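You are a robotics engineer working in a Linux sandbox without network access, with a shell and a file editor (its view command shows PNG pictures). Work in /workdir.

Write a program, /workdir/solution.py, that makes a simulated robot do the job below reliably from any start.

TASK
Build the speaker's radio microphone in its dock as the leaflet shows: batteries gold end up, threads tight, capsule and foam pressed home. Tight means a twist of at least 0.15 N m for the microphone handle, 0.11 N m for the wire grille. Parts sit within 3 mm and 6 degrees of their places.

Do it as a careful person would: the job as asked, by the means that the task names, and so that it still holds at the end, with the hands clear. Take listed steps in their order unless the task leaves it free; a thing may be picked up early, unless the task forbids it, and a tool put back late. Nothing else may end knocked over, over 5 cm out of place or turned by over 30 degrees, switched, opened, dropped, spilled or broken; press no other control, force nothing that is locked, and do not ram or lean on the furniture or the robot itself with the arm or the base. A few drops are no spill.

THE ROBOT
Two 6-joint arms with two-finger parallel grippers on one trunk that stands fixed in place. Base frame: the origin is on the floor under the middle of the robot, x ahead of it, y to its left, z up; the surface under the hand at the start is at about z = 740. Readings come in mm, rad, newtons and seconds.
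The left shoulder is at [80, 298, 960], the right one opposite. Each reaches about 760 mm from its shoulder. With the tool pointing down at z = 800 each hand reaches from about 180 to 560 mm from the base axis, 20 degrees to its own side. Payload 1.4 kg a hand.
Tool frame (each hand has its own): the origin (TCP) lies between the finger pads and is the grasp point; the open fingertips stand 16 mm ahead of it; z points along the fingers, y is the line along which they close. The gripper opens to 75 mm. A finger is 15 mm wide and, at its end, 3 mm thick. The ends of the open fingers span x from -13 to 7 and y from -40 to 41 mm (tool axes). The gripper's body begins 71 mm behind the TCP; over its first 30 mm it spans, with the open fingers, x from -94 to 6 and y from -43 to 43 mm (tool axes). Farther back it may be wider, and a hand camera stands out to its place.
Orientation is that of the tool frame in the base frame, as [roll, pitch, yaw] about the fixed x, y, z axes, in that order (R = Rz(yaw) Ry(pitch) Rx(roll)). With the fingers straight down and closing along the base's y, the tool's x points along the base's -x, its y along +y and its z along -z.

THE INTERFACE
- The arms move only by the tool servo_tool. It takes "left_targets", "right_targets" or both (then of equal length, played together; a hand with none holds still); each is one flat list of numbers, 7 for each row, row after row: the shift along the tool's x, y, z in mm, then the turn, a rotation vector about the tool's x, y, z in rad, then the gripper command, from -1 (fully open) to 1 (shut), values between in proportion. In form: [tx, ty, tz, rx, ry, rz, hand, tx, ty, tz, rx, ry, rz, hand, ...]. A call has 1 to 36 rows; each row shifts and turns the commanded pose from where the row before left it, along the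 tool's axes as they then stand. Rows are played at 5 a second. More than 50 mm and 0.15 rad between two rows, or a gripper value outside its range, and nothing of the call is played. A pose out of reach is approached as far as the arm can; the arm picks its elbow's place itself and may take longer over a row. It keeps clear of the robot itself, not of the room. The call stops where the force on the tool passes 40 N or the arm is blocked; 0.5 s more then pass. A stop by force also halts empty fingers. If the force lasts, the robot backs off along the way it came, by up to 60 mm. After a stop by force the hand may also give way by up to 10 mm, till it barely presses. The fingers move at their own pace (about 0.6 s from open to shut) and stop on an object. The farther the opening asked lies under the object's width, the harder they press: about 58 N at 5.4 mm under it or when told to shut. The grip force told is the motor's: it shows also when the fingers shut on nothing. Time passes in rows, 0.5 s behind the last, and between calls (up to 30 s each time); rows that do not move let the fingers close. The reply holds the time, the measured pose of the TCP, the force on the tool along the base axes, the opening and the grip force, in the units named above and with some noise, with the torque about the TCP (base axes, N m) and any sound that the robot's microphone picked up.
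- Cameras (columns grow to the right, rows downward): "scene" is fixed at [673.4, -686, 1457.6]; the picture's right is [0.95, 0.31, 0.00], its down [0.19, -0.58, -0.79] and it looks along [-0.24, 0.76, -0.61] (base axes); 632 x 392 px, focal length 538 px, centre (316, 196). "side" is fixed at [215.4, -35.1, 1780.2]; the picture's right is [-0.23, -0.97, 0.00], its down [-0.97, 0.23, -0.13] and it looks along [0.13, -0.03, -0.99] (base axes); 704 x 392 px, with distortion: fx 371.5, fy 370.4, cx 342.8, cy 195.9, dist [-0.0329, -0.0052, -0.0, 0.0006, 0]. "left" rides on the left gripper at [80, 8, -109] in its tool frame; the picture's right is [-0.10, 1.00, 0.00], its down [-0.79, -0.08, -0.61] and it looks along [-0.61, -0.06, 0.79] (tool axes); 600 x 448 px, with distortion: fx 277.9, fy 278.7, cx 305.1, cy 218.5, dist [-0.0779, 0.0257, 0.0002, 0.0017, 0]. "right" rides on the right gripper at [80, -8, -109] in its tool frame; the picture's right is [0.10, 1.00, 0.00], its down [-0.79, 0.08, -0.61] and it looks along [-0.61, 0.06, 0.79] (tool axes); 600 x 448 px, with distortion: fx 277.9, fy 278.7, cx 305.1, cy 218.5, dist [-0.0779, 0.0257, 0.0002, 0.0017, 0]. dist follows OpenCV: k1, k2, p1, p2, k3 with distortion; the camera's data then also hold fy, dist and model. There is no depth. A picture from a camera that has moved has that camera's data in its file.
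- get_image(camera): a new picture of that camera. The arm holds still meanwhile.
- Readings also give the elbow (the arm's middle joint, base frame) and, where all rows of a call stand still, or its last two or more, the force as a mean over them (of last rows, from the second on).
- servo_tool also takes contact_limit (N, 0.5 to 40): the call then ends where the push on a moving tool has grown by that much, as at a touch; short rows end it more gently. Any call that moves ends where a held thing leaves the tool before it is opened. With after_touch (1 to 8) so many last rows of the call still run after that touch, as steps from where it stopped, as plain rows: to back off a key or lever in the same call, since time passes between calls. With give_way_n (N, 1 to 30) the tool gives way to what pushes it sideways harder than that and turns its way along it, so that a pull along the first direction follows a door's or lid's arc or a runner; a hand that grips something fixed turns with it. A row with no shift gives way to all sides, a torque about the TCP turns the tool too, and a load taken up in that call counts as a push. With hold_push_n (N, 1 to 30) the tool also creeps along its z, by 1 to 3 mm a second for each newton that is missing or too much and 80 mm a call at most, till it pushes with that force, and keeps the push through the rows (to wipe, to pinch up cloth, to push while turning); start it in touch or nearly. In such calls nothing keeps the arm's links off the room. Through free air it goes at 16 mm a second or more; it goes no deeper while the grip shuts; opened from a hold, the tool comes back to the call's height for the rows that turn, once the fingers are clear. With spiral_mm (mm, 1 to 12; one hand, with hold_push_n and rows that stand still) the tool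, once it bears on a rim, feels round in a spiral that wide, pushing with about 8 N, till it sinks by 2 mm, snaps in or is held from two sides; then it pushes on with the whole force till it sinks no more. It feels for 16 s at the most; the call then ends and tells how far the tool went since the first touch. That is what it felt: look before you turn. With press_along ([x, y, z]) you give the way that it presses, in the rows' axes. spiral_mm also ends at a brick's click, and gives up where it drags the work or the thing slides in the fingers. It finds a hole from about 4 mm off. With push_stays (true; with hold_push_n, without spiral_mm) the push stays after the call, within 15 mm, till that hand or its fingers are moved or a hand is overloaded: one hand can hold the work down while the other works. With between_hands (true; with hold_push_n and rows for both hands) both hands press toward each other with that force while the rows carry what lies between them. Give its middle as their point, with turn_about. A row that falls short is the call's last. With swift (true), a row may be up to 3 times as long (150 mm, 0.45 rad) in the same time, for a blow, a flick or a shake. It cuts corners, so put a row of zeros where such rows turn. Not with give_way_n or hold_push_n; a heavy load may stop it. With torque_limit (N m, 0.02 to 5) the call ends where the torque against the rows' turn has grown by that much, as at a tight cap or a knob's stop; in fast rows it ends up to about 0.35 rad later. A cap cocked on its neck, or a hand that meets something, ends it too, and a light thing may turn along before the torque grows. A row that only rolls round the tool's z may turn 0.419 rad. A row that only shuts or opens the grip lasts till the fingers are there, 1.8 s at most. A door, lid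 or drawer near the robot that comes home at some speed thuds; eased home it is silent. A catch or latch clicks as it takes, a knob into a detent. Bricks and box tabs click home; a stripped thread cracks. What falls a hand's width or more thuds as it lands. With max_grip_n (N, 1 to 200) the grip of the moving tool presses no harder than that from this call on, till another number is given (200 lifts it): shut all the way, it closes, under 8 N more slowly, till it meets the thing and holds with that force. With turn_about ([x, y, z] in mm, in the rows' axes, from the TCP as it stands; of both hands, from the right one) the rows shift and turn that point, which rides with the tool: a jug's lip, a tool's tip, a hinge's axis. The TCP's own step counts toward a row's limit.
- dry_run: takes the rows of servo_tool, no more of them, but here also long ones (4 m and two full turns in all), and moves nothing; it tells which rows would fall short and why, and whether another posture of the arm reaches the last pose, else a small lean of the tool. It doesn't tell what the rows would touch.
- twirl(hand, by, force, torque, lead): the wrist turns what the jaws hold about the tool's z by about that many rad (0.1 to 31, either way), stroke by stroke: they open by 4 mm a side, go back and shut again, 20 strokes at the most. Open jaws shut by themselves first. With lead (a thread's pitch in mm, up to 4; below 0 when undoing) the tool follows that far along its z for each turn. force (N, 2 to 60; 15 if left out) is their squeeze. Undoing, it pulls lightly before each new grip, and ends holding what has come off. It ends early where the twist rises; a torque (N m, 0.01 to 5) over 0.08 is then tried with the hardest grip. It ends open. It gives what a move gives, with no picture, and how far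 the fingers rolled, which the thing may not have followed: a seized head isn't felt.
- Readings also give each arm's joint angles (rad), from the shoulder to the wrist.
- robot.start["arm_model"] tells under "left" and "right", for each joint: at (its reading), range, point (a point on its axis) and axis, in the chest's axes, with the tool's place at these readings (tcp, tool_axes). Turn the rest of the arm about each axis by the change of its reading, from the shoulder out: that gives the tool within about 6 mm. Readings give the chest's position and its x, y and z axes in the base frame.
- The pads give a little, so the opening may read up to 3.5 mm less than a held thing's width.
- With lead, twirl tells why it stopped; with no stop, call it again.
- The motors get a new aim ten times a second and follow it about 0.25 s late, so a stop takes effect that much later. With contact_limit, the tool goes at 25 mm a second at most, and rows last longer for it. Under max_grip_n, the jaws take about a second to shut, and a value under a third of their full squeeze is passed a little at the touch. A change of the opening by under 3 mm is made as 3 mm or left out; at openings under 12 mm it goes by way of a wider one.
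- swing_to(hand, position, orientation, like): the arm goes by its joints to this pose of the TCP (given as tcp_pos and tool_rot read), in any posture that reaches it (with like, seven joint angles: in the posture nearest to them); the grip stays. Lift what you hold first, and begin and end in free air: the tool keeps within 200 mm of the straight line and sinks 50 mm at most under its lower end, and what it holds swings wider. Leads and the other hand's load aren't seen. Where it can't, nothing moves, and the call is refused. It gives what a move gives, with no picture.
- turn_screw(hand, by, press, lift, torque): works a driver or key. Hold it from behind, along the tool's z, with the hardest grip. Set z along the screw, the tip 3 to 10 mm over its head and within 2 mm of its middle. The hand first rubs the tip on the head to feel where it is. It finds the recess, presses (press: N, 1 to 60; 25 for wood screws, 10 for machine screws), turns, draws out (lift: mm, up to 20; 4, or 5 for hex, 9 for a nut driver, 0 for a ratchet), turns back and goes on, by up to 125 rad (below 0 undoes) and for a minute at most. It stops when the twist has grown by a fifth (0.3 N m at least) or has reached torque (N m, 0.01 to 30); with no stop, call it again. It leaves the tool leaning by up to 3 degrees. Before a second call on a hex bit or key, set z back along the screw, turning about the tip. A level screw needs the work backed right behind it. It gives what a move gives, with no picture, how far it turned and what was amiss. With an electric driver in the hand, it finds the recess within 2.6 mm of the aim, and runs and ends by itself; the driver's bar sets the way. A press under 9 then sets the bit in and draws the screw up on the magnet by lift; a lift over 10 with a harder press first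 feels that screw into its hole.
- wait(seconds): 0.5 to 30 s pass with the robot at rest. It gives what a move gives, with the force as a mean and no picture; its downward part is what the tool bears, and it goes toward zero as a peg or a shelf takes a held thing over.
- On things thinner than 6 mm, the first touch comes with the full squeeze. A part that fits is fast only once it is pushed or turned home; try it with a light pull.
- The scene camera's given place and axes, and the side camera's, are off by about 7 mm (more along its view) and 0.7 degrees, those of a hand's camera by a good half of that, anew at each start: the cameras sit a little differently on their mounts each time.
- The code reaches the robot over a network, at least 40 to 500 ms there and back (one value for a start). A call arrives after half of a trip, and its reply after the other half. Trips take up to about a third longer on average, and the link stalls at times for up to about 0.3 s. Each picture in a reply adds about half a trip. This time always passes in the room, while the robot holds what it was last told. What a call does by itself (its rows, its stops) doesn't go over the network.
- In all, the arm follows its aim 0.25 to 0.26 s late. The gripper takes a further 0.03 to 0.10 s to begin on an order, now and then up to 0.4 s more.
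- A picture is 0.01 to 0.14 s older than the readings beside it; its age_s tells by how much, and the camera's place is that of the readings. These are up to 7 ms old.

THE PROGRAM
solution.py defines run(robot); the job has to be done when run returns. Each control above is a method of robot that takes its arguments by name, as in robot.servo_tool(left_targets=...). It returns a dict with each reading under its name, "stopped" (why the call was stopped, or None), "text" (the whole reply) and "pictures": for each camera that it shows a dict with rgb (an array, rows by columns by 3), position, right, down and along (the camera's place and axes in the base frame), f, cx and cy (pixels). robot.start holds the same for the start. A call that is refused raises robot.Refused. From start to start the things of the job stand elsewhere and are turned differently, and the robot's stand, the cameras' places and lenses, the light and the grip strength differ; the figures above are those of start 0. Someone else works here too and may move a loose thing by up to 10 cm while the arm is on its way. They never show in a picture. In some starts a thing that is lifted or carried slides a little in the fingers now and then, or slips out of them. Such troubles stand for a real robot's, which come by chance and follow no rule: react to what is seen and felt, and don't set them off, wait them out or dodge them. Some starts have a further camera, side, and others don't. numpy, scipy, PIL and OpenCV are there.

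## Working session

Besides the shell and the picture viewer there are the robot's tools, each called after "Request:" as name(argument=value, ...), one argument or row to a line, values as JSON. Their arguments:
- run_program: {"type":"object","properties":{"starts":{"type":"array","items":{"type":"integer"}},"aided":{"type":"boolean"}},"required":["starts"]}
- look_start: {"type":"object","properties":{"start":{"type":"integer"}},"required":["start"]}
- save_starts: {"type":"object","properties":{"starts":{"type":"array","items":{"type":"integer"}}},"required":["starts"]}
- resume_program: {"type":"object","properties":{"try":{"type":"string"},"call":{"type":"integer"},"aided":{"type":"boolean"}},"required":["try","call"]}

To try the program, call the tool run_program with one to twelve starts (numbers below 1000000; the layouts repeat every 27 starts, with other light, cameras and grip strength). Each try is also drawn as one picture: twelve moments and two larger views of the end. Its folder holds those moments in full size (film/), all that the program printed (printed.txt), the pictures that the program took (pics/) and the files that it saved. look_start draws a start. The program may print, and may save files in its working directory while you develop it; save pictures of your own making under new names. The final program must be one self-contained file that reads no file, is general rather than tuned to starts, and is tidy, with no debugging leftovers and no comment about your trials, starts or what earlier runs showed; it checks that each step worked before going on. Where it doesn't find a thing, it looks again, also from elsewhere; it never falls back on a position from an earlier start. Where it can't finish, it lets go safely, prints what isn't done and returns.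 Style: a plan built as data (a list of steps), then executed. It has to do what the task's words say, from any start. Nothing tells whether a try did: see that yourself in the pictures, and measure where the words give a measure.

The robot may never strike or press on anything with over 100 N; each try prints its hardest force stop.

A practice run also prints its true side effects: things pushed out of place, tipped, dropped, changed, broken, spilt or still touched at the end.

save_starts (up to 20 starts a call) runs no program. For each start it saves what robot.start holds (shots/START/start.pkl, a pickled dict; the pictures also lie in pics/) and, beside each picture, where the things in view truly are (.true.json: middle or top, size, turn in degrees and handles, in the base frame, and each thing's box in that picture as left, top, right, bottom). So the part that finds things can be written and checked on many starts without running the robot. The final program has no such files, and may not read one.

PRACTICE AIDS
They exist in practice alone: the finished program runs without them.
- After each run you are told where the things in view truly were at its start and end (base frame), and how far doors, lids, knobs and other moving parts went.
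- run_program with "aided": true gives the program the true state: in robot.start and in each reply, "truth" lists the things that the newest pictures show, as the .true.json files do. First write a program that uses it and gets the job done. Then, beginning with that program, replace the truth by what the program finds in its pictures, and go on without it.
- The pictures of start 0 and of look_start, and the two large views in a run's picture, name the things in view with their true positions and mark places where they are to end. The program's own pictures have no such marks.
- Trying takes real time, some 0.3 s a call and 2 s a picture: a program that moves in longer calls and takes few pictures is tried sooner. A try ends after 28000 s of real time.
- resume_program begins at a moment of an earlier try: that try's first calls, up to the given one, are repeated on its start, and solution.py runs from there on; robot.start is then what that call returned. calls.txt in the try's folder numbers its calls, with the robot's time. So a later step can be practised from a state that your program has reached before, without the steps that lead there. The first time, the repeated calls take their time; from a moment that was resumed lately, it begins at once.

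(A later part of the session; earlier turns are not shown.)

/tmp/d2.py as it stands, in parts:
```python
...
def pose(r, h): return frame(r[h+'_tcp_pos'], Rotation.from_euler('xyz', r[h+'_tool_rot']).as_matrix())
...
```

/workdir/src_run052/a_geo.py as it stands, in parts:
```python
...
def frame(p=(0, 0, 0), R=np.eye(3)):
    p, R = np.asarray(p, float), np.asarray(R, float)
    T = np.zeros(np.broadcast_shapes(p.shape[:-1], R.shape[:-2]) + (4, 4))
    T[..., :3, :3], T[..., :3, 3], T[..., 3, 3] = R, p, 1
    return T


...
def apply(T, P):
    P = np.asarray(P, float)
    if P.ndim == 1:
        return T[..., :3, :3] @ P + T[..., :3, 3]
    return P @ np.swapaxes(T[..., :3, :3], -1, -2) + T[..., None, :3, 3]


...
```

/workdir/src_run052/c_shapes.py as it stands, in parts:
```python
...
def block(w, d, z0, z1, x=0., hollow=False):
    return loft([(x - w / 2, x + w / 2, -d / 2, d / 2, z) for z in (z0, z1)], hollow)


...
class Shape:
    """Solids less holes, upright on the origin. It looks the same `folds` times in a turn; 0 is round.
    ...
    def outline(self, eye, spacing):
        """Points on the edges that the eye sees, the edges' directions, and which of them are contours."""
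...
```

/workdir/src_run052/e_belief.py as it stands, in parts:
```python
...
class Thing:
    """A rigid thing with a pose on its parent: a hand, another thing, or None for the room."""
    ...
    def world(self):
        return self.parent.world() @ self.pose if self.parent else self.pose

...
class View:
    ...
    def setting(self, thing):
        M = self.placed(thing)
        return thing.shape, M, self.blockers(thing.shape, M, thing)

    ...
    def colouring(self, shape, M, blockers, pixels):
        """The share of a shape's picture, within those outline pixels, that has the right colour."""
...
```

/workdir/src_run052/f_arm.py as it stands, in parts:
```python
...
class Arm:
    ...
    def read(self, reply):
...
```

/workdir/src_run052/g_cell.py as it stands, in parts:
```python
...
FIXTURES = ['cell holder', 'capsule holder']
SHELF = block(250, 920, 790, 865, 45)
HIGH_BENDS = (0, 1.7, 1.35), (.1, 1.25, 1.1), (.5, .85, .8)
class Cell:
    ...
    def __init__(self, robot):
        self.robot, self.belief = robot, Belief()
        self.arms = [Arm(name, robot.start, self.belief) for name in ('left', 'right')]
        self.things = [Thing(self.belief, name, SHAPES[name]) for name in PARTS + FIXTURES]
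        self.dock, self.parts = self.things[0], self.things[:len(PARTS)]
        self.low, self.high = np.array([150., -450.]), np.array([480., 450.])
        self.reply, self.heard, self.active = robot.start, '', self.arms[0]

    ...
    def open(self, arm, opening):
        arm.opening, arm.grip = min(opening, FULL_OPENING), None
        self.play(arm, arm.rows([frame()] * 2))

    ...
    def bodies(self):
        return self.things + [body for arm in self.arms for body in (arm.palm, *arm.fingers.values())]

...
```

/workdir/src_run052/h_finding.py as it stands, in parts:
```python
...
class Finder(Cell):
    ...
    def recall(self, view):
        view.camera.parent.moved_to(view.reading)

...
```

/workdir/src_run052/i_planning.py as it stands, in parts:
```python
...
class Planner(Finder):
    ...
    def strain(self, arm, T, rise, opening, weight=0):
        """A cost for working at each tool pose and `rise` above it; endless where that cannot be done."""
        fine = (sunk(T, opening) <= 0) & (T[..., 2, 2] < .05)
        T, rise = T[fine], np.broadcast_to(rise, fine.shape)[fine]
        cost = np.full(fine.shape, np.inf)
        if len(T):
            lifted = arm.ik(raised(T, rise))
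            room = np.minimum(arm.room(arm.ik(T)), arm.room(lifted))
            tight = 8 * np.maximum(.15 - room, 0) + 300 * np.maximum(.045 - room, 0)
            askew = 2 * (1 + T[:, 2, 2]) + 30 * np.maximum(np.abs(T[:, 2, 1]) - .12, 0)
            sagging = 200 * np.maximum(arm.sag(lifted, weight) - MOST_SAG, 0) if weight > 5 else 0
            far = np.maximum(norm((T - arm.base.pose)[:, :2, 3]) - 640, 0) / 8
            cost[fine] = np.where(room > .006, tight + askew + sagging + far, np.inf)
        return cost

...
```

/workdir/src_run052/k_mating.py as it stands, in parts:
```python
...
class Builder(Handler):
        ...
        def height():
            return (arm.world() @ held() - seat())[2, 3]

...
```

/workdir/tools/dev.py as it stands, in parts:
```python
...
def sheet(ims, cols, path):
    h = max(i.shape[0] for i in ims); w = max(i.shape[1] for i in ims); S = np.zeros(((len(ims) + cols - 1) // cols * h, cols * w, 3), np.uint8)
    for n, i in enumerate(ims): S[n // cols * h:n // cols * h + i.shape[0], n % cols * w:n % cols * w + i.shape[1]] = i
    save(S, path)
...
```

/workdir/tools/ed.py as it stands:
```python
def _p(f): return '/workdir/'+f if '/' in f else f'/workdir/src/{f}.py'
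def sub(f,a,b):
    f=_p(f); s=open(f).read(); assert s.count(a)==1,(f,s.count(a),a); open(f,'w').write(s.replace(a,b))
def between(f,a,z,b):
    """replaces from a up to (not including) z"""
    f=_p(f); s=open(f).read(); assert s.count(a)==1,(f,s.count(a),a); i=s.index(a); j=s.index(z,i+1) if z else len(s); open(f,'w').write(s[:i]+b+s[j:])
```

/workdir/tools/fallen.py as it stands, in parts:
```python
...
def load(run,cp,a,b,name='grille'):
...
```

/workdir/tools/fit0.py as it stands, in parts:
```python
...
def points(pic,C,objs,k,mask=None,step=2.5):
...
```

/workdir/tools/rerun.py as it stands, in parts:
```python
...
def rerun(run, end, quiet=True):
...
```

```bash
cd /workdir && cat src/k_mating.py src/l_job.py
```

```text
# ---------------------------------------------------------------- joining parts

# Heights over a part's seat: where it meets the rim, where the hand leaves it, and where it then lies.
# A `captive` part cannot fall off once it is at the rim, and `overhang` is how far something stands up into it there.
# A `keyed` part goes in at two turns only.
Mate = namedtuple('Mate', 'mouth release rest captive overhang push keyed', defaults=[False, 0, 1.5, False])
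MATES = {
    'barrel': Mate(20.3, 0, 0, keyed=True),
    'battery': Mate(38, 24, 0),
    'handle': Mate(11, 3.5, 3.5, True, 12, 2),
    'six-sided ring': Mate(26.6, 22.4, 0, True),
    'channel ring': Mate(18.3, 0, 0, True),
    'capsule': Mate(8.6, .6, .6),
    'grille': Mate(8.7, 4, 4, True, 23),
    'foam': Mate(24, 1, 1, True, 14),
}
TAMPING = Mate(29, 5, 0, True, push=2)
ROUND = turn(Z, np.arange(16) * np.pi / 4)[:, :3, 0]
WIGGLE = np.outer(.08 * np.sin(np.arange(16) * np.pi / 8), Z)


class Builder(Handler):
    def jostle(self):
        """After a touch the dock may have shifted, and the barrel has come back upright in it."""
        for thing in self.stack():
            if thing.name == 'dock':
                thing.loosen(thing.spread([.7, .7, 0, 0, 0, .01]))
            elif thing.name == 'barrel':
                thing.put(thing.parent, thing.seat, [.3, .3, .2, .004, .004, .025])

    def insert(self, arm, mate, seat, held):
        """Lowers a part with a light push, and rocks it round wherever it catches.

        `seat` tells the part's goal in the room and `held` its pose in the hand, as the newest pictures have them.
        A captive part that seems to stay high is left to the next step, for its thread may have caught already.
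        """
        def tool(level, lean=np.zeros(3)):
            return raised(seat() @ frame(R=rot(lean)), level) @ inv(held())

        def height():
            return (arm.world() @ held() - seat())[2, 3]

        def sink(level):
            path = [arm.reach(tool(h)) for h in (level + 2, level, level)]
            self.follow(arm, path, .2, free=False, push=np.outer([0, 0, -push], Z))

        def rock(angle):
            leans = [*angle * ROUND + mate.keyed * WIGGLE, np.zeros(3)]
            self.follow(arm, [arm.reach(tool(height() - 1, lean)) for lean in leans], .5, free=False, push=push)

        if mate.overhang:
            self.line_up(arm, lambda: tool(mate.mouth + mate.overhang + 6))
        for attempt in range(4):
            self.line_up(arm, lambda: tool(mate.mouth + 5))
            level, stalls, push = mate.mouth - 1, 0, mate.push + .6 * attempt
            sink(level)
            while stalls < 2 and height() > mate.release + 1.5:
                before = height()
                if before > level - 2:
                    rock(.09 if before > mate.mouth - 6 else .025)
                level = max(height() - 7, mate.release)
                if height() > mate.release + 1.5:
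                    sink(level)
                stalls = 0 if height() < before - 2 else stalls + 1
            if height() < min(mate.release + 3.5, mate.mouth - 2.2):
                return
            self.jostle()
        if not mate.captive or height() > mate.mouth + 5:
            raise Setback('the part does not go in')

    def place(self, thing, host, seat):
        """Takes a part to its seat on the host and leaves it there."""
        mate = MATES[thing.name]
        rise = mate.mouth + mate.overhang + 18 - mate.release
        arm = self.fetch(thing, Goal(raised(host.world() @ seat, mate.release), rise))
        if arm.grip.inside and apply(inv(thing.pose), TIP_CORNERS)[:, 2].min() < 2.5:
            raise Setback('a fingertip reaches too far into the ring')
        seats = seat @ (SPINS[::12] if mate.keyed else SPINS)
        seat = seats[self.carry(arm, raised(host.world() @ seats, mate.release), rise)]
        self.confirm(arm, self.dock)
        self.heard = ''
        self.insert(arm, mate, lambda: host.world() @ seat, lambda: thing.pose)
        self.follow(arm, [arm.q], free=False, push=arm.burden() + .5)
        thing.seat, thing.turned, thing.snapped = seat, 0., 'snap' in self.heard
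        thing.put(host, raised(seat, mate.rest), [.3, .3, .6, .008, .008, .1])
        self.jostle()
        self.let_go(arm, thing, 8 if thing.name == 'battery' else 14)

    def check(self, thing):
        self.confirm(self.active, thing)

    def hover(self, thing, level, opening, rise, shunned=()):
        """Brings a hand over a part on the stack, its fingers parted along none of the `shunned` lines.

        Tells which hand, and its pose on the part with the fingertips at that level.
        """
        T = frame(apply(thing.world(), level * Z)) @ SPINS[:, None] @ turn(Y, PITCHES[:4]) @ DOWN @ TIP
        T = T.reshape(-1, 4, 4)
        cost = 25 * (1 + T[:, 2, 2]) + sum(8 * (T[:, :3, 1] @ line) ** 4 for line in shunned)
        costs = [cost + self.workable(arm, T, rise, opening, self.stack())
                 + .3 * norm(np.nan_to_num(arm.ik(T)) - arm.q) for arm in self.arms]
        a, i = np.unravel_index(np.argmin(costs), np.shape(costs))
        if not np.isfinite(costs[a][i]):
            raise Setback(f'no hand can press on the {thing.name}')
        arm, touch = self.arms[a], inv(thing.world()) @ T[i]
        self.park(self.other(arm))
        arm.opening = opening
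        self.travel(arm, arm.reach(raised(T[i], rise)))
        return arm, touch

    def tamp(self, thing, opening):
        """Sees that a ring has slid down the neck; if it hangs, fingertips stroke it down, on other sides each time."""
        lines = []
        for attempt in range(4):
            if attempt:
                arm, touch = self.hover(thing, thing.shape.height, opening, 48, lines)
                lines.append(arm.world()[:3, 1])
                self.insert(arm, TAMPING, thing.world, lambda: inv(touch))
                self.jostle()
                self.slide(arm, raised(thing.world() @ touch, 48), .45)
            view = self.look(self.active)
            if view.shows(thing, .2) and view.seen[thing].score > .5:
                return
        raise Setback(f'the {thing.name} does not come to its seat')

    def best_stroke(self, thing, opening):
        """The arm and the longest run of tool poses, clockwise, in which a hand can turn a part on the stack."""
        level, count, best = GRIPS[thing.name][0].holds[0].pose[2, 3], 60, (0, None, None)
        upright = frame(thing.world()[:3, 3])
        for arm in self.arms:
            for pitch in PITCHES[:4].tolist() + [-PITCHES[3], .5, -.5]:
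                T = upright @ turn(Z, -np.arange(count) * 2 * np.pi / count) @ frame(level * Z) @ turn(Y, pitch) @ DOWN
                fine = np.isfinite(self.workable(arm, T, 6, opening, self.stack()))
                for first in np.flatnonzero(fine & ~np.roll(fine, 1)):
                    length = np.roll(fine, -first).argmin()
                    worth = length / (1 + 5 * abs(pitch))
                    if worth > best[0] and length > 5:
                        best = worth, arm, np.roll(T, -first, 0)[:length]
        if best[1] is None:
            raise Setback(f'no hand can turn the {thing.name}')
        return best[1:]

    def screw(self, thing, torque):
        """Runs a part down its thread stroke by stroke, and tightens it till the wrist feels the torque."""
        grip = GRIPS[thing.name][0]._replace(force=58)
        opening = grip.width + 14
        arm, stroke = self.best_stroke(thing, opening)
        rises = headroom(thing.shape, thing.world(), stroke)
        entry = (self.strain(arm, stroke, rises, opening).clip(max=50) + np.arange(len(stroke)) / 100).argmin()
        self.park(self.other(arm))
        arm.opening = opening
        self.travel(arm, arm.reach(raised(stroke[entry], rises[entry])))
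        stroke = inv(frame(thing.world()[:3, 3])) @ stroke
        self.confirm(arm, thing)
        stroke = frame(thing.world()[:3, 3]) @ stroke
        self.come_down(arm, stroke[entry])
        path = np.array([arm.reach(T) for T in stroke])
        for _ in range(60):
            at = norm(path - arm.q).argmin()
            if at:
                self.follow(arm, path[at - 1::-1])
            self.clasp(arm, grip)
            if not arm.holds():
                raise Setback(f'the {thing.name} is not where it should be turned')
            tight = self.stroke(arm, thing, path, torque)
            self.open(arm, opening)
            if tight or thing.turned > 30:
                break
        thing.put(thing.parent, thing.seat, [.3, .3, .5, .006, .006, .1])
        self.jostle()
        self.let_go(arm, thing, 14)
        if not tight:
            thing.seat = None
            raise Setback(f'the thread of the {thing.name} does not take')
        self.confirm(arm, thing)

    def stroke(self, arm, thing, path, torque):
        """One turn of the wrist; the push keeps the dock from turning along. Tells whether the thread is tight."""
        at, slack = 0., 9
        while at < len(path) - 1.6:
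            before = at
            if slack > 6:
                self.follow(arm, path[int(at) + 1:], free=False, push=4, torque_limit=.1)
                at, slack = float(norm(path - arm.q).argmin()), 0
            else:
                at += .55
                self.follow(arm, [path[int(at)] + at % 1 * (path[int(at) + 1] - path[int(at)])], free=False, push=13)
                slack = 0 if arm.twist > .12 else slack + 1
                if arm.twist > torque:
                    self.follow(arm, [arm.q], free=False)
                    return True
            thing.turned += (at - before) * np.pi / 30
        self.follow(arm, [arm.q], free=False)
        return False

    def press(self, thing, opening):
        """Presses a part home with the fingertips, harder and harder till it snaps."""
        arm, touch = self.hover(thing, thing.shape.height - opening / 10, opening, 25)
        self.confirm(arm, thing)
        touch = thing.world() @ touch
        self.slide(arm, raised(touch, 6), .3)
        self.settle(arm, raised(touch, 6), 1.5)
        self.heard = ''
        self.slide(arm, raised(touch, -4), .1, free=False)
        q, level, push = arm.q, arm.world()[2, 3], 0.
        proud = level - touch[2, 3]
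        while arm.force[2] < (14 if thing.snapped else 34) and push < 52 and arm.world()[2, 3] > level - 16:
            push += 4 if arm.force[2] < 26 else 2
            self.follow(arm, [q], .3, free=False, push=push)
            thing.snapped |= 'snap' in self.heard
        pressed = thing.snapped or (arm.force[2] >= 34 and proud < 3)
        self.follow(arm, [q], .5, free=False)
        thing.put(thing.parent, thing.seat, [.3, .3, .5, .006, .006, .1])
        self.jostle()
        self.slide(arm, raised(touch, 30), .45)
        if not pressed:
            raise Setback(f'the {thing.name} did not take the push')
        self.confirm(arm, thing)
# ---------------------------------------------------------------- the job

# Each part goes to its seat on the host; then the named method sees it home, with those settings.
Step = namedtuple('Step', 'part host seat finish settings', defaults=[{}])
PLAN = [
    Step('dock', None, None, 'check'),
    Step('barrel', 'dock', (0, 0, 9.3), 'check'),
    Step('battery', 'barrel', (-7.98, 0, 39), 'check'),
    Step('battery', 'barrel', (7.98, 0, 39), 'check'),
    Step('handle', 'barrel', (0, 0, 65.8), 'screw', {'torque': .35}),
    Step('six-sided ring', 'handle', (0, 0, 78.2), 'tamp', {'opening': 35}),
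    Step('channel ring', 'handle', (0, 0, 87), 'tamp', {'opening': 35}),
    Step('capsule', 'handle', (0, 0, 96.6), 'press', {'opening': 4}),
    Step('grille', 'handle', (0, 0, 96), 'screw', {'torque': .3}),
    Step('foam', 'grille', (0, 0, 13.5), 'press', {'opening': 22}),
]
TRIES_A_STEP = 7


class Job(Builder):
    def do(self, step, thing):
        if any(arm.load for arm in self.arms):
            raise Setback('a hand is still full')
        if not thing.known:
            raise Setback(f'the {thing.name} is not found')
        if step.host is None:
            site = self.site(thing)
            if norm((site - thing.world())[:2, 3]) > 5:
                self.set_down(self.fetch(thing, Goal(site, 40)), [(site, 0)])
        elif thing.seat is None or not thing.stacked:
            self.place(thing, self.things[PARTS.index(step.host)], frame(step.seat))
        getattr(self, step.finish)(thing, **step.settings)
        thing.done = True

    def attempt(self, action, *arguments):
        """Runs an action; tells whether it went through, and prints the trouble if not."""
        try:
            action(*arguments)
            return True
        except Exception as trouble:
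            print(f'Setback: {trouble}.')
            return False

    def prepare(self):
        views = self.sweep(*SWEEPS[0])
        for _ in range(2):
            self.hunt(views, set(SHAPES))
        if not self.known():
            raise Setback('nothing is found on the table')
        self.measure_field(views)
        self.measure_field(self.survey(views, SWEEPS[1:]))

    def recover(self, thing):
        """Frees the hands, and looks anew at the part and at where the hand was."""
        arm = self.active
        hand = np.r_[arm.world()[:2, 3], TABLE + 20]
        for blind in (False, True, True, True):
            if self.attempt(self.free_hand, arm, blind):
                places = [thing.middle()] if thing.known else []
                if not places or norm((places[0] - hand)[:2]) > 120:
                    places.append(hand)
                if self.attempt(self.review, places):
                    return
                arm = self.active

    def work(self, plan):
        """Takes the first step that is not done, till all are done or one has failed too often."""
        failures = dict.fromkeys(self.things, 0)
        while undone := [(step, thing) for step, thing in zip(plan, self.things) if not thing.done]:
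            step, thing = undone[0]
            was_known = thing.known
            if not self.attempt(self.do, step, thing):
                failures[thing] += 1 if was_known else 3
                if failures[thing] >= TRIES_A_STEP:
                    return
                self.recover(thing)

    def execute(self, plan):
        if any(self.attempt(self.prepare) for _ in range(3)):
            self.work(plan)
        for arm in (self.active, self.other(self.active)):
            for _ in range(3):
                if arm.grip:
                    self.attempt(self.free_hand, arm, True)
            self.attempt(self.park, arm)
        undone = [step.part for step, thing in zip(plan, self.things) if not thing.done]
        print('Not done: ' + ', '.join(undone) + '.' if undone else 'The microphone is built.')


def run(robot):
    Job(robot).execute(PLAN)
```

```bash
cd /workdir && rm -f view/a.png; grep -v checkpoint runs/052_start124/out.txt | cut -c1-170 | head -40; cat tools/rerun.py; cat tools/peek.py; python3 tools/peek.py 052_start124,barrel,49,60
```

```text
  [30] survey: 14 views, missing []
STEP dock
  pick dock right cost 0.9 opening 75 direct True
  [32] r w74.9 dock:0.78/569/1.0 est [399.  -95.2 754.8] t0.3 y169 | [402.0, -94.0, 755.0] t0 y-11.0 z[740.0, 770.0]
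  [35] r w74.9 dock:0.70/635/0.9 est [400.1 -95.1 754.8] t0.3 y169 | [402.0, -94.0, 755.0] t0 y-11.0 z[740.0, 770.0]
  [38] r w61.2 dock:0.69/608/0.9 est [399.  -96.  794.5] t0.5 y169 | [401.0, -95.0, 794.0] t0 y-12.0 z[779.0, 809.0]
  [40] r w61.2 dock:0.69/608/0.9 est [ 384.2 -232.8  795.8] t0.1 y90 | [387.0, -232.0, 795.0] t0 y-91.0 z[780.0, 810.0]
  [46] r w74.9 dock:0.73/576/1.0 est [ 385.3 -232.5  754.9] t0.0 y91 | [388.0, -232.0, 755.0] t0 y-91.0 z[740.0, 770.0]
  [47] r w74.9 dock:0.74/576/1.0 est [ 385.3 -232.3  754.9] t0.0 y91 | [388.0, -232.0, 755.0] t0 y-91.0 z[740.0, 770.0]
STEP barrel
  pick barrel right cost 1.0 opening 56 direct True
  [49] r w55.9 barrel:0.65/235/1.0 est [195.1 -29.4 778.4] t0.1 y30 | [198.0, -29.0, 778.0] t0 y-150.0 z[740.0, 817.0]
  [55] r w55.9 barrel:0.24/307/1.0 est [195.2 -29.6 778.4] t0.1 y30 | [198.0, -29.0, 778.0] t0 y-150.0 z[740.0, 817.0]
Setback: the barrel is not where it should be.
  [56] review at [array([195.2, -29.6, 778.4])]
  [116] survey: 17 views, missing []
STEP barrel
  pick barrel right cost 6.0 opening 56 direct True
  [118] r w55.9 barrel:0.61/232/1.0 est [196.  -28.3 778.4] t0.1 y30 | [198.0, -29.0, 778.0] t0 y-150.0 z[740.0, 817.0]
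  [124] r w55.9 barrel:0.25/306/1.0 est [196.  -28.3 778.3] t0.1 y30 | [198.0, -29.0, 778.0] t0 y-150.0 z[740.0, 817.0]
Setback: the barrel is not where it should be.
  [125] review at [array([196. , -28.3, 778.3])]
  [185] survey: 17 views, missing []
STEP barrel
  pick barrel right cost 8.5 opening 45 direct True
  [187] r w44.8 barrel:0.81/224/1.0 est [196.  -29.  778.4] t0.1 y30 | [198.0, -29.0, 778.0] t0 y-150.0 z[740.0, 817.0]
  [191] r w44.8 barrel:0.81/265/1.0 est [196.  -29.1 778.4] t0.1 y30 | [198.0, -29.0, 778.0] t0 y-150.0 z[740.0, 817.0]
  [194] r w35.0 barrel:0.77/262/1.0 est [195.6 -29.1 819.6] t0.7 y31 | [198.0, -29.0, 819.0] t1 y-150.0 z[781.0, 858.0]
  [196] r w35.0 barrel:0.81/260/1.0 dock:0.75/364/0.7 est [ 391.4 -227.   824. ] t1.1 y90 | [393.0, -227.0, 824.0] t1 y-90.0 z[785.0, 863.0]
  insert barrel tip [ 0.3 -1.3 53.8] slant 15
  [200] r w35.0 barrel:0.81/260/1.0 dock:0.72/341/0.6 est [ 386.1 -231.2  812.9] t0.3 y90 | [388.0, -231.0, 813.0] t0 y-90.0 z[775.0, 852.0]
  inserted after 7 calls at [-0.7  0.3 -0.3]
  [207] r w49.8 barrel:0.81/223/1.0 est [ 386.  -232.4  787.5] t0.2 y90 | [388.0, -232.0, 788.0] t0 y-90.0 z[749.0, 826.0]
STEP battery
  pick battery right cost 1.8 opening 33 direct True
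  [209] r w33.8 battery:0.83/76/1.0 est [520.4  -6.5 765.1] t0.0 y-0 | [522.0, -6.0, 765.0] t0 y-92.0 z[740.0, 790.0]
  [212] r w33.8 battery:0.84/99/1.0 est [520.5  -6.6 765. ] t0.0 y-0 | [522.0, -6.0, 765.0] t0 y-92.0 z[740.0, 790.0]
  [215] r w13.3 battery:0.84/67/0.7 est [517.8  -8.  797.3] t0.8 y-0 | [519.0, -8.0, 797.0] t1 y-91.0 z[771.0, 822.0]
  [219] r w13.3 battery:0.81/66/0.7 dock:0.75/338/0.7 est [ 390.8 -241.2  869.6] t0.6 y-166 | [393.0, -241.0, 869.0] t1 y104.0 z[844.0, 894.0]
  insert battery tip [ 4.1 -2.3 26.1] slant 15
# replays a logged aided run through the current code from a checkpoint, up to a call; gives the views
exec(open('/workdir/tools/aided.py').read())
class Stop(BaseException): pass
class Again:
    class Refused(Exception): pass
    def __init__(s, log, i, end, base=0): s.full, s.i, s.end, s.T, s.start = log, i, end, {}, log[i][2]; s.log = log[:i + 1]; s.base = base
    note = Spy.note
    def __getattr__(s, name):
        if name.startswith('_'): raise AttributeError
        def f(**k):
            if s.i >= s.end: raise Stop
            s.i += 1
            if s.full[s.i][0] != name: print('DIVERGED at', s.i, name, s.full[s.i][0]); raise Stop
            s.log.append(s.full[s.i]); s.note(s.full[s.i][2]); return s.full[s.i][2]
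        return f
def rerun(run, end, quiet=True):
    log = pickle.load(open(f'/workdir/runs/{run}/log.pkl', 'rb'))
    cps = sorted(int(f.split('cp_')[1][:-4]) for f in glob.glob(f'/workdir/runs/{run}/cp_*.pkl'))
    base = cps[0] if len(log) <= cps[-1] else 0
    cp = max(c for c in cps if c < end); R = Again(log, cp - base, end - base, base)
    c = restore(f'/workdir/runs/{run}/cp_{cp}.pkl', R); R.base = base; c.views = []
    c.reply = next(r for _, _, r in log[cp - base::-1] if 'left_force' in r)
    look = c.look
    def spy(arm):
        v = look(arm); v.call = c.n(); v.image = draw(v); c.views.append(v); return v
    c.look = spy
    globals()['checkpoint'] = lambda *a: 0
    out = sys.stdout
    if quiet: sys.stdout = open('/tmp/rerun.txt', 'w')
    try: c.work(PLAN)
    except Stop: pass
    finally: sys.stdout = out
    return c
def zoom(v, thing=None, half=110):
    im = v.image
    if thing is None: return im
    u = np.clip((v.picture.pixel(apply(v.placed(thing), thing.shape.middle)) * 2).astype(int), half, np.array(im.shape[1::-1]) - half)
    return cv2.resize(im[u[1] - half:u[1] + half, u[0] - half:u[0] + half], (440, 440), interpolation=cv2.INTER_CUBIC)
PAL = np.array([(0, 0, 0), (120, 100, 70), (200, 200, 220), (255, 255, 0), (0, 200, 0), (150, 50, 0)], np.uint8)
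def zoomc(v, thing, half=110):
    im, v.image = v.image, cv2.resize(PAL[v.picture.classes], None, fx=2, fy=2, interpolation=cv2.INTER_NEAREST); z = zoom(v, thing, half); v.image = im; return z
_checkpoint = checkpoint
def resume(robot, run, call):
    """the cell as it was after that call, now on the live robot"""
    c = rerun(run, call); sys.stdout = Tee(); spy = Spy(robot); spy.base = call; spy.T.update(c.robot.T); c.robot = spy
    del c.look, c.views; globals()['checkpoint'] = _checkpoint
    return c, spy
def guarded(f):
    def run(robot):
        try: f(robot)
        except Exception: print('Traceback ' + traceback.format_exc()[-1200:])
    return run
def go_on(run, call, fix=None):
    """run(robot) that continues the job from a checkpoint"""
    def f(robot):
        sys.stdout = Tee(); spy = Spy(robot); c = restore(f'/workdir/runs/{run}/cp_{call}.pkl', spy)
        if fix: fix(c)
        try: c.work(PLAN)
        finally: spy.save(); print('calls', len(spy.log))
    return guarded(f)
# crops round a true thing in a run's pictures: peek.py RUN name first last [size]
exec(open('/workdir/tools/dev.py').read())
def crops(run,name,a,b,half=45,out=260,most=8):
    log=pickle.load(open(f'/workdir/runs/{run}/log.pkl','rb')); ims=[]
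    for i,(n,k,r) in enumerate(log):
        if n=='get_image' and a<=i<=b:
            d=r['pictures'][k['camera']]; p=Picture(d,[])
            for t in r['truth']:
                if LONG.get(t['name'])==name:
                    C=frame(d['position'],np.transpose([d['right'],d['down'],d['along']])); Q=apply(inv(C),np.array(t['centre'],float)); u=p.pixel(Q)
                    if p.inside(u,20) and len(ims)<most:
                        h=int(half*p.focal[0]/Q[2])+22; im=cv2.getRectSubPix((255*(p.rgb/255.)**.7).astype(np.uint8),(2*h,2*h),tuple(map(float,u)))
                        im=cv2.resize(im,(out,out),interpolation=cv2.INTER_CUBIC); cv2.putText(im,'%d t%d y%d'%(i,t['tilt'],t['yaw']),(3,14),0,.5,(255,255,0),1); ims.append(im)
    return ims
if __name__=='__main__':
    ims=[]
    for a in sys.argv[1:]:
        run,name,i,j,*m=a.split(','); ims+=crops(run,name,int(i),int(j),30,300,int(m[0]) if m else 5)
    sheet(ims,5,'/workdir/view/a.png')
```

```bash
cd /workdir && rm -f view/a.png; cat > /tmp/t1.py <<'E'
exec(open('/workdir/tools/rerun.py').read())
c = rerun('052_start124', 56)
b = c.things[1]
ims=[]
for v in c.views:
    print(v.call, v.seen.get(b) and v.seen[b].score)
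    if v.call>=49:
        sh,M,bl=v.setting(b); o=v.outline(sh,M,bl)
        print('  colour', v.colouring(sh,M,bl,o.pixels), v.camera.parent.woods[-1], np.median(v.camera.parent.woods,0))
        ims.append(cv2.resize(v.picture.rgb,(600,448))); 
        PAL2=np.array([(0,0,0),(120,100,70),(200,200,220),(255,255,0),(0,200,0),(150,50,0),(0,0,255)],np.uint8)
        ims.append(PAL2[v.picture.classes])
sheet(ims[:6],2,'/workdir/view/a.png')
E
SRC=src_run052 python3 /tmp/t1.py
```

```text
49 0.23278946419304702
  colour 0.9134615384615384 [0.2 0.4] [0.2 0.5]
52 0.2357008871844127
  colour 0.9951923076923077 [0.2 0.4] [0.2 0.5]
54 0.23594671589078256
  colour 0.9951923076923077 [0.2 0.4] [0.2 0.5]
```

View /workdir/view/a.png

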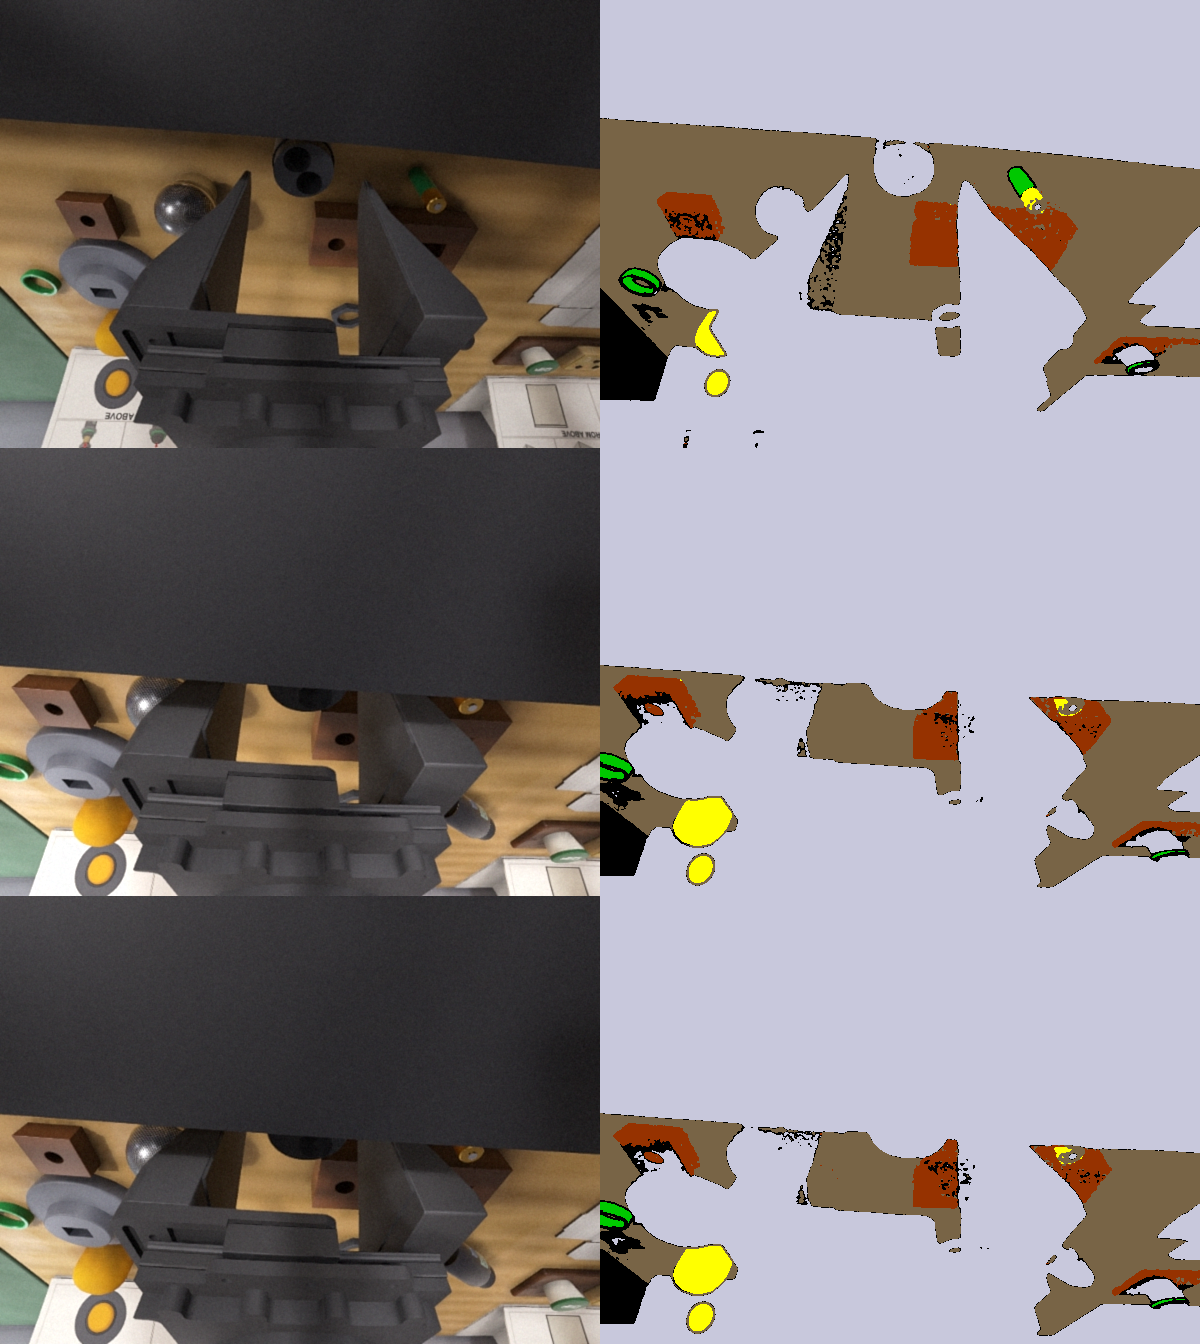

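```bash
cd /workdir && cat > /tmp/t1.py <<'E'
exec(open('/workdir/tools/rerun.py').read())
c = rerun('052_start124', 125)
A=[];
for v in c.views:
    if v.camera.parent.name!='right': continue
    c.recall(v); C=v.camera.world()
    cl=v.picture.classes
    if C[0,3]<200:
        pts=[]
        for u in (30,80,130,500,550):
            w=np.flatnonzero(cl[:,u]==WOOD)
            if len(w) and w[0]>5: pts.append((u,w[0]-.5))
        if len(pts)>2:
            r=v.picture.ray(np.array(pts,float))@C[:3,:3].T
            s=r[:,0]/r[:,2]
            print(v.call, C[:3,3].round(), s.round(3), [round(C[0,3]+np.median(s)*(z-C[2,3])) for z in (840,850,860,865,870)])
print(c.arms[1].base.pose[:3,3], c.arms[1].chain.foot)
E
SRC=src_run052 python3 /tmp/t1.py
```

```text
118 [121. -36. 952.] [-0.4 -0.4 -0.4 -0.4 -0.4] [168, 164, 160, 158, 156]
121 [122. -36. 902.] [-0.9 -0.9 -0.9 -0.9 -0.9] [176, 167, 159, 154, 150]
123 [122. -36. 902.] [-0.9 -0.9 -0.9 -0.9 -0.9] [176, 167, 159, 154, 150]
[  53.2 -299.   918.9] [  59.9 -300.   919. ]
```

```bash
cd /workdir && cat > /tmp/t2.py <<'E'
import pickle,sys,glob,re
for run in sorted(glob.glob('/workdir/runs/05[12]_*')):
    log=pickle.load(open(run+'/log.pkl','rb'))
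    out=open(run+'/out.txt').read()
    tail=out[out.rfind('STEP foam'):]
    m=re.findall(r'inserted after (\d+) calls at (.*)',tail); n=re.findall(r'\[(\d+)\]',tail)
    print(run[-12:], len(log), m, n[-6:], [(i,r['heard']) for i,(n,k,r) in enumerate(log) if r.get('heard') and i>len(log)-90])
E
python3 /tmp/t2.py; sed -n '/STEP foam/,$p' runs/052_start122/out.txt | grep -v checkpoint | cut -c1-170
```

```text
051_start108 455 [('11', '[-0.4  0.1  1.1]')] ['418', '422', '424', '429', '440', '453'] [(447, 'snap')]
051_start109 423 [('9', '[ 0.7 -0.   0.1]')] ['394', '396', '399', '402', '410', '421'] [(415, 'snap')]
051_start110 436 [('11', '[-0.2  0.   1.7]')] ['405', '408', '413', '415', '424', '434'] [(428, 'snap')]
051_start112 626 [('16', '[-0.  -0.8  1.7]')] ['591', '594', '596', '600', '614', '624'] [(607, 'snap')]
051_start113 598 [('15', '[ 0.7 -1.4  1.6]')] ['566', '570', '573', '577', '586', '596'] [(590, 'snap')]
051_start116 584 [('12', '[0.1 1.1 2.3]')] ['553', '555', '560', '562', '572', '582'] [(576, 'snap')]
051_start117 462 [('12', '[-0.  -0.5  2.2]')] ['430', '433', '436', '440', '450', '460'] [(454, 'snap')]
051_start120 388 [('9', '[-1.1  0.2  0.6]')] ['356', '359', '361', '364', '373', '386'] [(380, 'snap')]
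052_start121 403 [('13', '[-1.9  0.6  2.1]')] ['373', '376', '381', '383', '391', '401'] [(396, 'snap')]
052_start122 459 [('47', '[ 0.2  0.8 14.1]')] ['412', '415', '427', '434', '445', '457'] [(403, 'snap')]
052_start123 431 [('43', '[-0.5  0.8  3.8]')] ['374', '378', '391', '403', '416', '429'] [(408, 'snap')]
052_start124 510 [('9', '[0.  0.8 1.8]')] ['481', '483', '486', '488', '497', '508'] [(502, 'snap')]
052_start125 388 [('12', '[ 0.1 -0.6  2.3]')] ['352', '357', '362', '364', '374', '386'] [(380, 'snap')]
052_start126 417 [('17', '[ 1.  -0.1  0.4]')] ['381', '384', '390', '394', '403', '415'] [(408, 'snap')]
052_start127 477 [('12', '[1.2 1.3 2. ]')] ['449', '451', '455', '457', '466', '475'] [(469, 'snap')]
052_start128 385 [('14', '[ 0.7 -0.8  1. ]')] ['349', '351', '355', '360', '370', '383'] [(377, 'snap')]
STEP foam
  pick foam left cost 1.4 opening 75 direct True
  [384] l w74.9 foam:0.94/118/1.0 est [ 368.2 -125.3  764.1] t0.3 y0 | [364.0, -127.0, 763.0] t0 y67.0 z[740.0, 786.0]
  [387] l w74.9 foam:0.86/162/1.0 est [ 368.1 -125.1  764.2] t0.3 y0 | [364.0, -127.0, 763.0] t0 y67.0 z[740.0, 786.0]
  [390] l w48.6 foam:0.15/132/0.8 est [ 368.2 -124.9  823. ] t0.1 y-0 | [364.0, -126.0, 807.0] t0 y67.0 z[783.0, 830.0]
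  [393] l w48.6 foam:0.22/132/0.8 dock:0.70/236/0.7 est [ 300.9  403.3 1008.3] t0.7 y71 | [298.0, 400.0, 992.0] t1 y139.0 z[969.0, 1016.0]
  insert foam tip [2.  0.5 3. ] slant 7
  [398] l w58.1 foam:0.33/152/0.9 dock:0.74/245/0.7 est [300.  402.6 992.9] t0.6 y71 | [297.0, 400.0, 977.0] t1 y139.0 z[953.0, 1001.0]
  [400] l w58.1 foam:0.26/154/0.9 dock:0.73/254/0.7 est [301.3 402.1 978.2] t0.5 y71 | [298.0, 400.0, 962.0] t1 y139.0 z[938.0, 986.0]
  [412] l w57.8 foam:0.35/152/0.9 dock:0.69/258/0.7 est [301.  400.4 976.6] t1.4 y71 | [298.0, 397.0, 962.0] t1 y141.0 z[938.0, 985.0]
  [415] l w57.8 foam:0.35/153/0.9 dock:0.70/258/0.7 est [301.4 402.2 976.4] t1.3 y71 | [298.0, 399.0, 961.0] t0 y142.0 z[938.0, 984.0]
  [427] l w57.8 foam:0.21/154/0.9 dock:0.70/253/0.7 est [302.  402.7 978.3] t0.8 y71 | [299.0, 399.0, 956.0] t0 y143.0 z[933.0, 980.0]
  [434] l w57.8 foam:0.21/153/0.9 dock:0.68/252/0.7 est [300.8 403.5 978.6] t0.4 y72 | [298.0, 400.0, 958.0] t0 y143.0 z[934.0, 981.0]
  inserted after 47 calls at [ 0.2  0.8 14.1]
  [445] l w23.6 foam:0.96/118/1.0 est [300.5 401.8 949.7] t0.6 y72 | [298.0, 399.0, 948.0] t0 y143.0 z[925.0, 971.0]
  [457] l w20.5 foam:0.96/116/1.0 est [300.9 401.8 949.1] t0.7 y72 | [298.0, 399.0, 948.0] t0 y143.0 z[925.0, 971.0]
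  pressed foam heard  max force 17
The microphone is built.
calls 459 cpu 164
```

```bash
cd /workdir && cat > /tmp/e.py <<'E'
exec(open('tools/ed.py').read())
sub('g_cell',"SHELF = block(250, 920, 790, 865, 45)","SHELF = Shape([block(250, 920, 790, 865, 45)])")
sub('g_cell',"""        self.dock, self.parts = self.things[0], self.things[:len(PARTS)]
""","""        self.dock, self.parts = self.things[0], self.things[:len(PARTS)]
        self.shelf = Thing(self.belief, 'shelf', SHELF, frame())
""")
sub('g_cell',"""        return self.things + [body for arm in self.arms for body in (arm.palm, *arm.fingers.values())]""",
"""        return [*self.things, self.shelf] + [body for arm in self.arms for body in (arm.palm, *arm.fingers.values())]""")
sub('i_planning',"""            cost[fine] = np.where(room > .006, tight + askew + sagging + far, np.inf)""",
"""            blind = 6 * (apply(T, MOUNTS[arm.name][:3, 3])[:, 0] < SHELF.points[:, 0].max() - 5)
            cost[fine] = np.where(room > .006, tight + askew + sagging + far + blind, np.inf)""")
sub('k_mating',"""            if height() < min(mate.release + 3.5, mate.mouth - 2.2):""",
"""            if height() < min(mate.release + 3.5, mate.mouth - 2.2) or 'snap' in self.heard:""")
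E
python3 /tmp/e.py; python3 tools/smoke.py; cat tools/aided.py | head -120
```

```text
dock 0.9 True 1s | barrel 1.0 True 2s | batter 11.4 False 14s | batter 1.0 True 2s | handle 14.8 False 9s | six-si 8.0 False 2s | channe 14.5 False 1s | capsul 4.9 True 1s | grille 2.5 True 2s | foam 6.0 True 2s | 
undefined {'sink', 'rock'} unused [] []
unknown self. set()
exec(open('/workdir/tools/dev.py').read())
import traceback
class Aided(Job):
    def n(s): return len(s.robot.log) - 1 + s.robot.__dict__.get('base', 0)
    def look(s, arm):
        s.view = v = Job.look(s, arm); return v
    def confirm(s, arm, *things):
        s.view = None
        try: return Job.confirm(s, arm, *things)
        finally:
            v = s.view; ts = [t for t in (arm.load, *things) if t]
            print('  [%d] %s w%.1f' % (s.n(), arm.name[0], arm.width), ' '.join('%s:%s' % (t.name[:7], v and v.seen.get(t) and '%.2f/%d/%.1f' % (v.seen[t].score, v.seen[t].count, v.seen[t].share)) for t in ts), end=''); tell(s, s.robot, ts[0]) if ts and ts[0].name in s.robot.T else print()
    def do(s, step, thing):
        v, s.view = getattr(s, 'view', None), None
        checkpoint(s, s.robot, str(s.n())); print('STEP', step.part)
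        Job.do(s, step, thing)
    def pick(s, thing, c):
        print('  pick', thing.name, c.arm.name, 'cost %.1f opening %.0f direct %s' % (c.cost, c.opening, c.direct)); return Job.pick(s, thing, c)
    def insert(s, arm, mate, seat, held):
        n = s.n(); print('  insert', arm.load and arm.load.name, 'tip', apply(inv(held()), [0, 0, 15.2]), 'slant %.0f' % np.degrees(np.arccos(-held()[2, 2])))
        try: Job.insert(s, arm, mate, seat, held)
        finally: print('  inserted after %s%d calls at' % ('' if arm.load else 'T', s.n() - n), (arm.world() @ held() - seat())[:3, 3])
    def screw(s, t, torque):
        try: Job.screw(s, t, torque)
        finally: print('  screwed', t.name, 'turned %.1f' % t.turned)
    def stroke(s, arm, t, path, torque):
        r = Job.stroke(s, arm, t, path, torque); print('   stroke', len(path), 'turned %.1f' % t.turned, r, 'max twist %.2f' % max(x[2].get(arm.name + '_ft_torque', [0] * 3)[2] for x in s.robot.log[-3:])); return r
    def press(s, t, opening):
        n = len(s.robot.log)
        try: Job.press(s, t, opening)
        finally: print('  pressed', t.name, 'heard', s.heard, 'max force %.0f' % max(x[2].get(s.active.name + '_force', [0] * 3)[2] for x in s.robot.log[n - 1:]))
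    def survey(s, *a, **k):
        v = Job.survey(s, *a, **k); print('  [%d] survey: %d views, missing %s' % (s.n(), len(v), [t.name for t in s.missing()])); return v
    def attempt(s, action, *a):
        def spied(*a):
            try: action(*a)
            except Setback: raise
            except Exception: print('Traceback ' + traceback.format_exc()[-900:]); raise
        return Job.attempt(s, spied, *a)
    def review(s, place):
        print('  [%d] review at' % s.n(), place); Job.review(s, place)
mic.Aided = Aided; Aided.__module__ = 'mic'
class Tee:
    def __init__(s): s.f = open('out.txt', 'w', buffering=1); s.o = sys.stdout; s.said = set()
    def write(s, t):
        s.f.write(t)
        if t.startswith(('Setback', 'While', 'Not done', 'The mic', 'Traceback')) and t[:40] not in s.said: s.said.add(t[:40]); s.o.write(t[-150:] + '\n')
    def flush(s): pass
def run(robot):
    sys.stdout = Tee()
    spy = Spy(robot); c = Aided(spy); t0 = time.process_time()
    try: c.execute(PLAN)
    except Exception: print('Traceback ' + traceback.format_exc()[-900:])
    finally: spy.save(); print('calls', len(spy.log), 'cpu %.0f' % (time.process_time() - t0))
```

```bash
cd /workdir && echo "exec(open('/workdir/tools/aided.py').read())" > solution.py; cp -r src src_run053
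```

```text
(no output)
```

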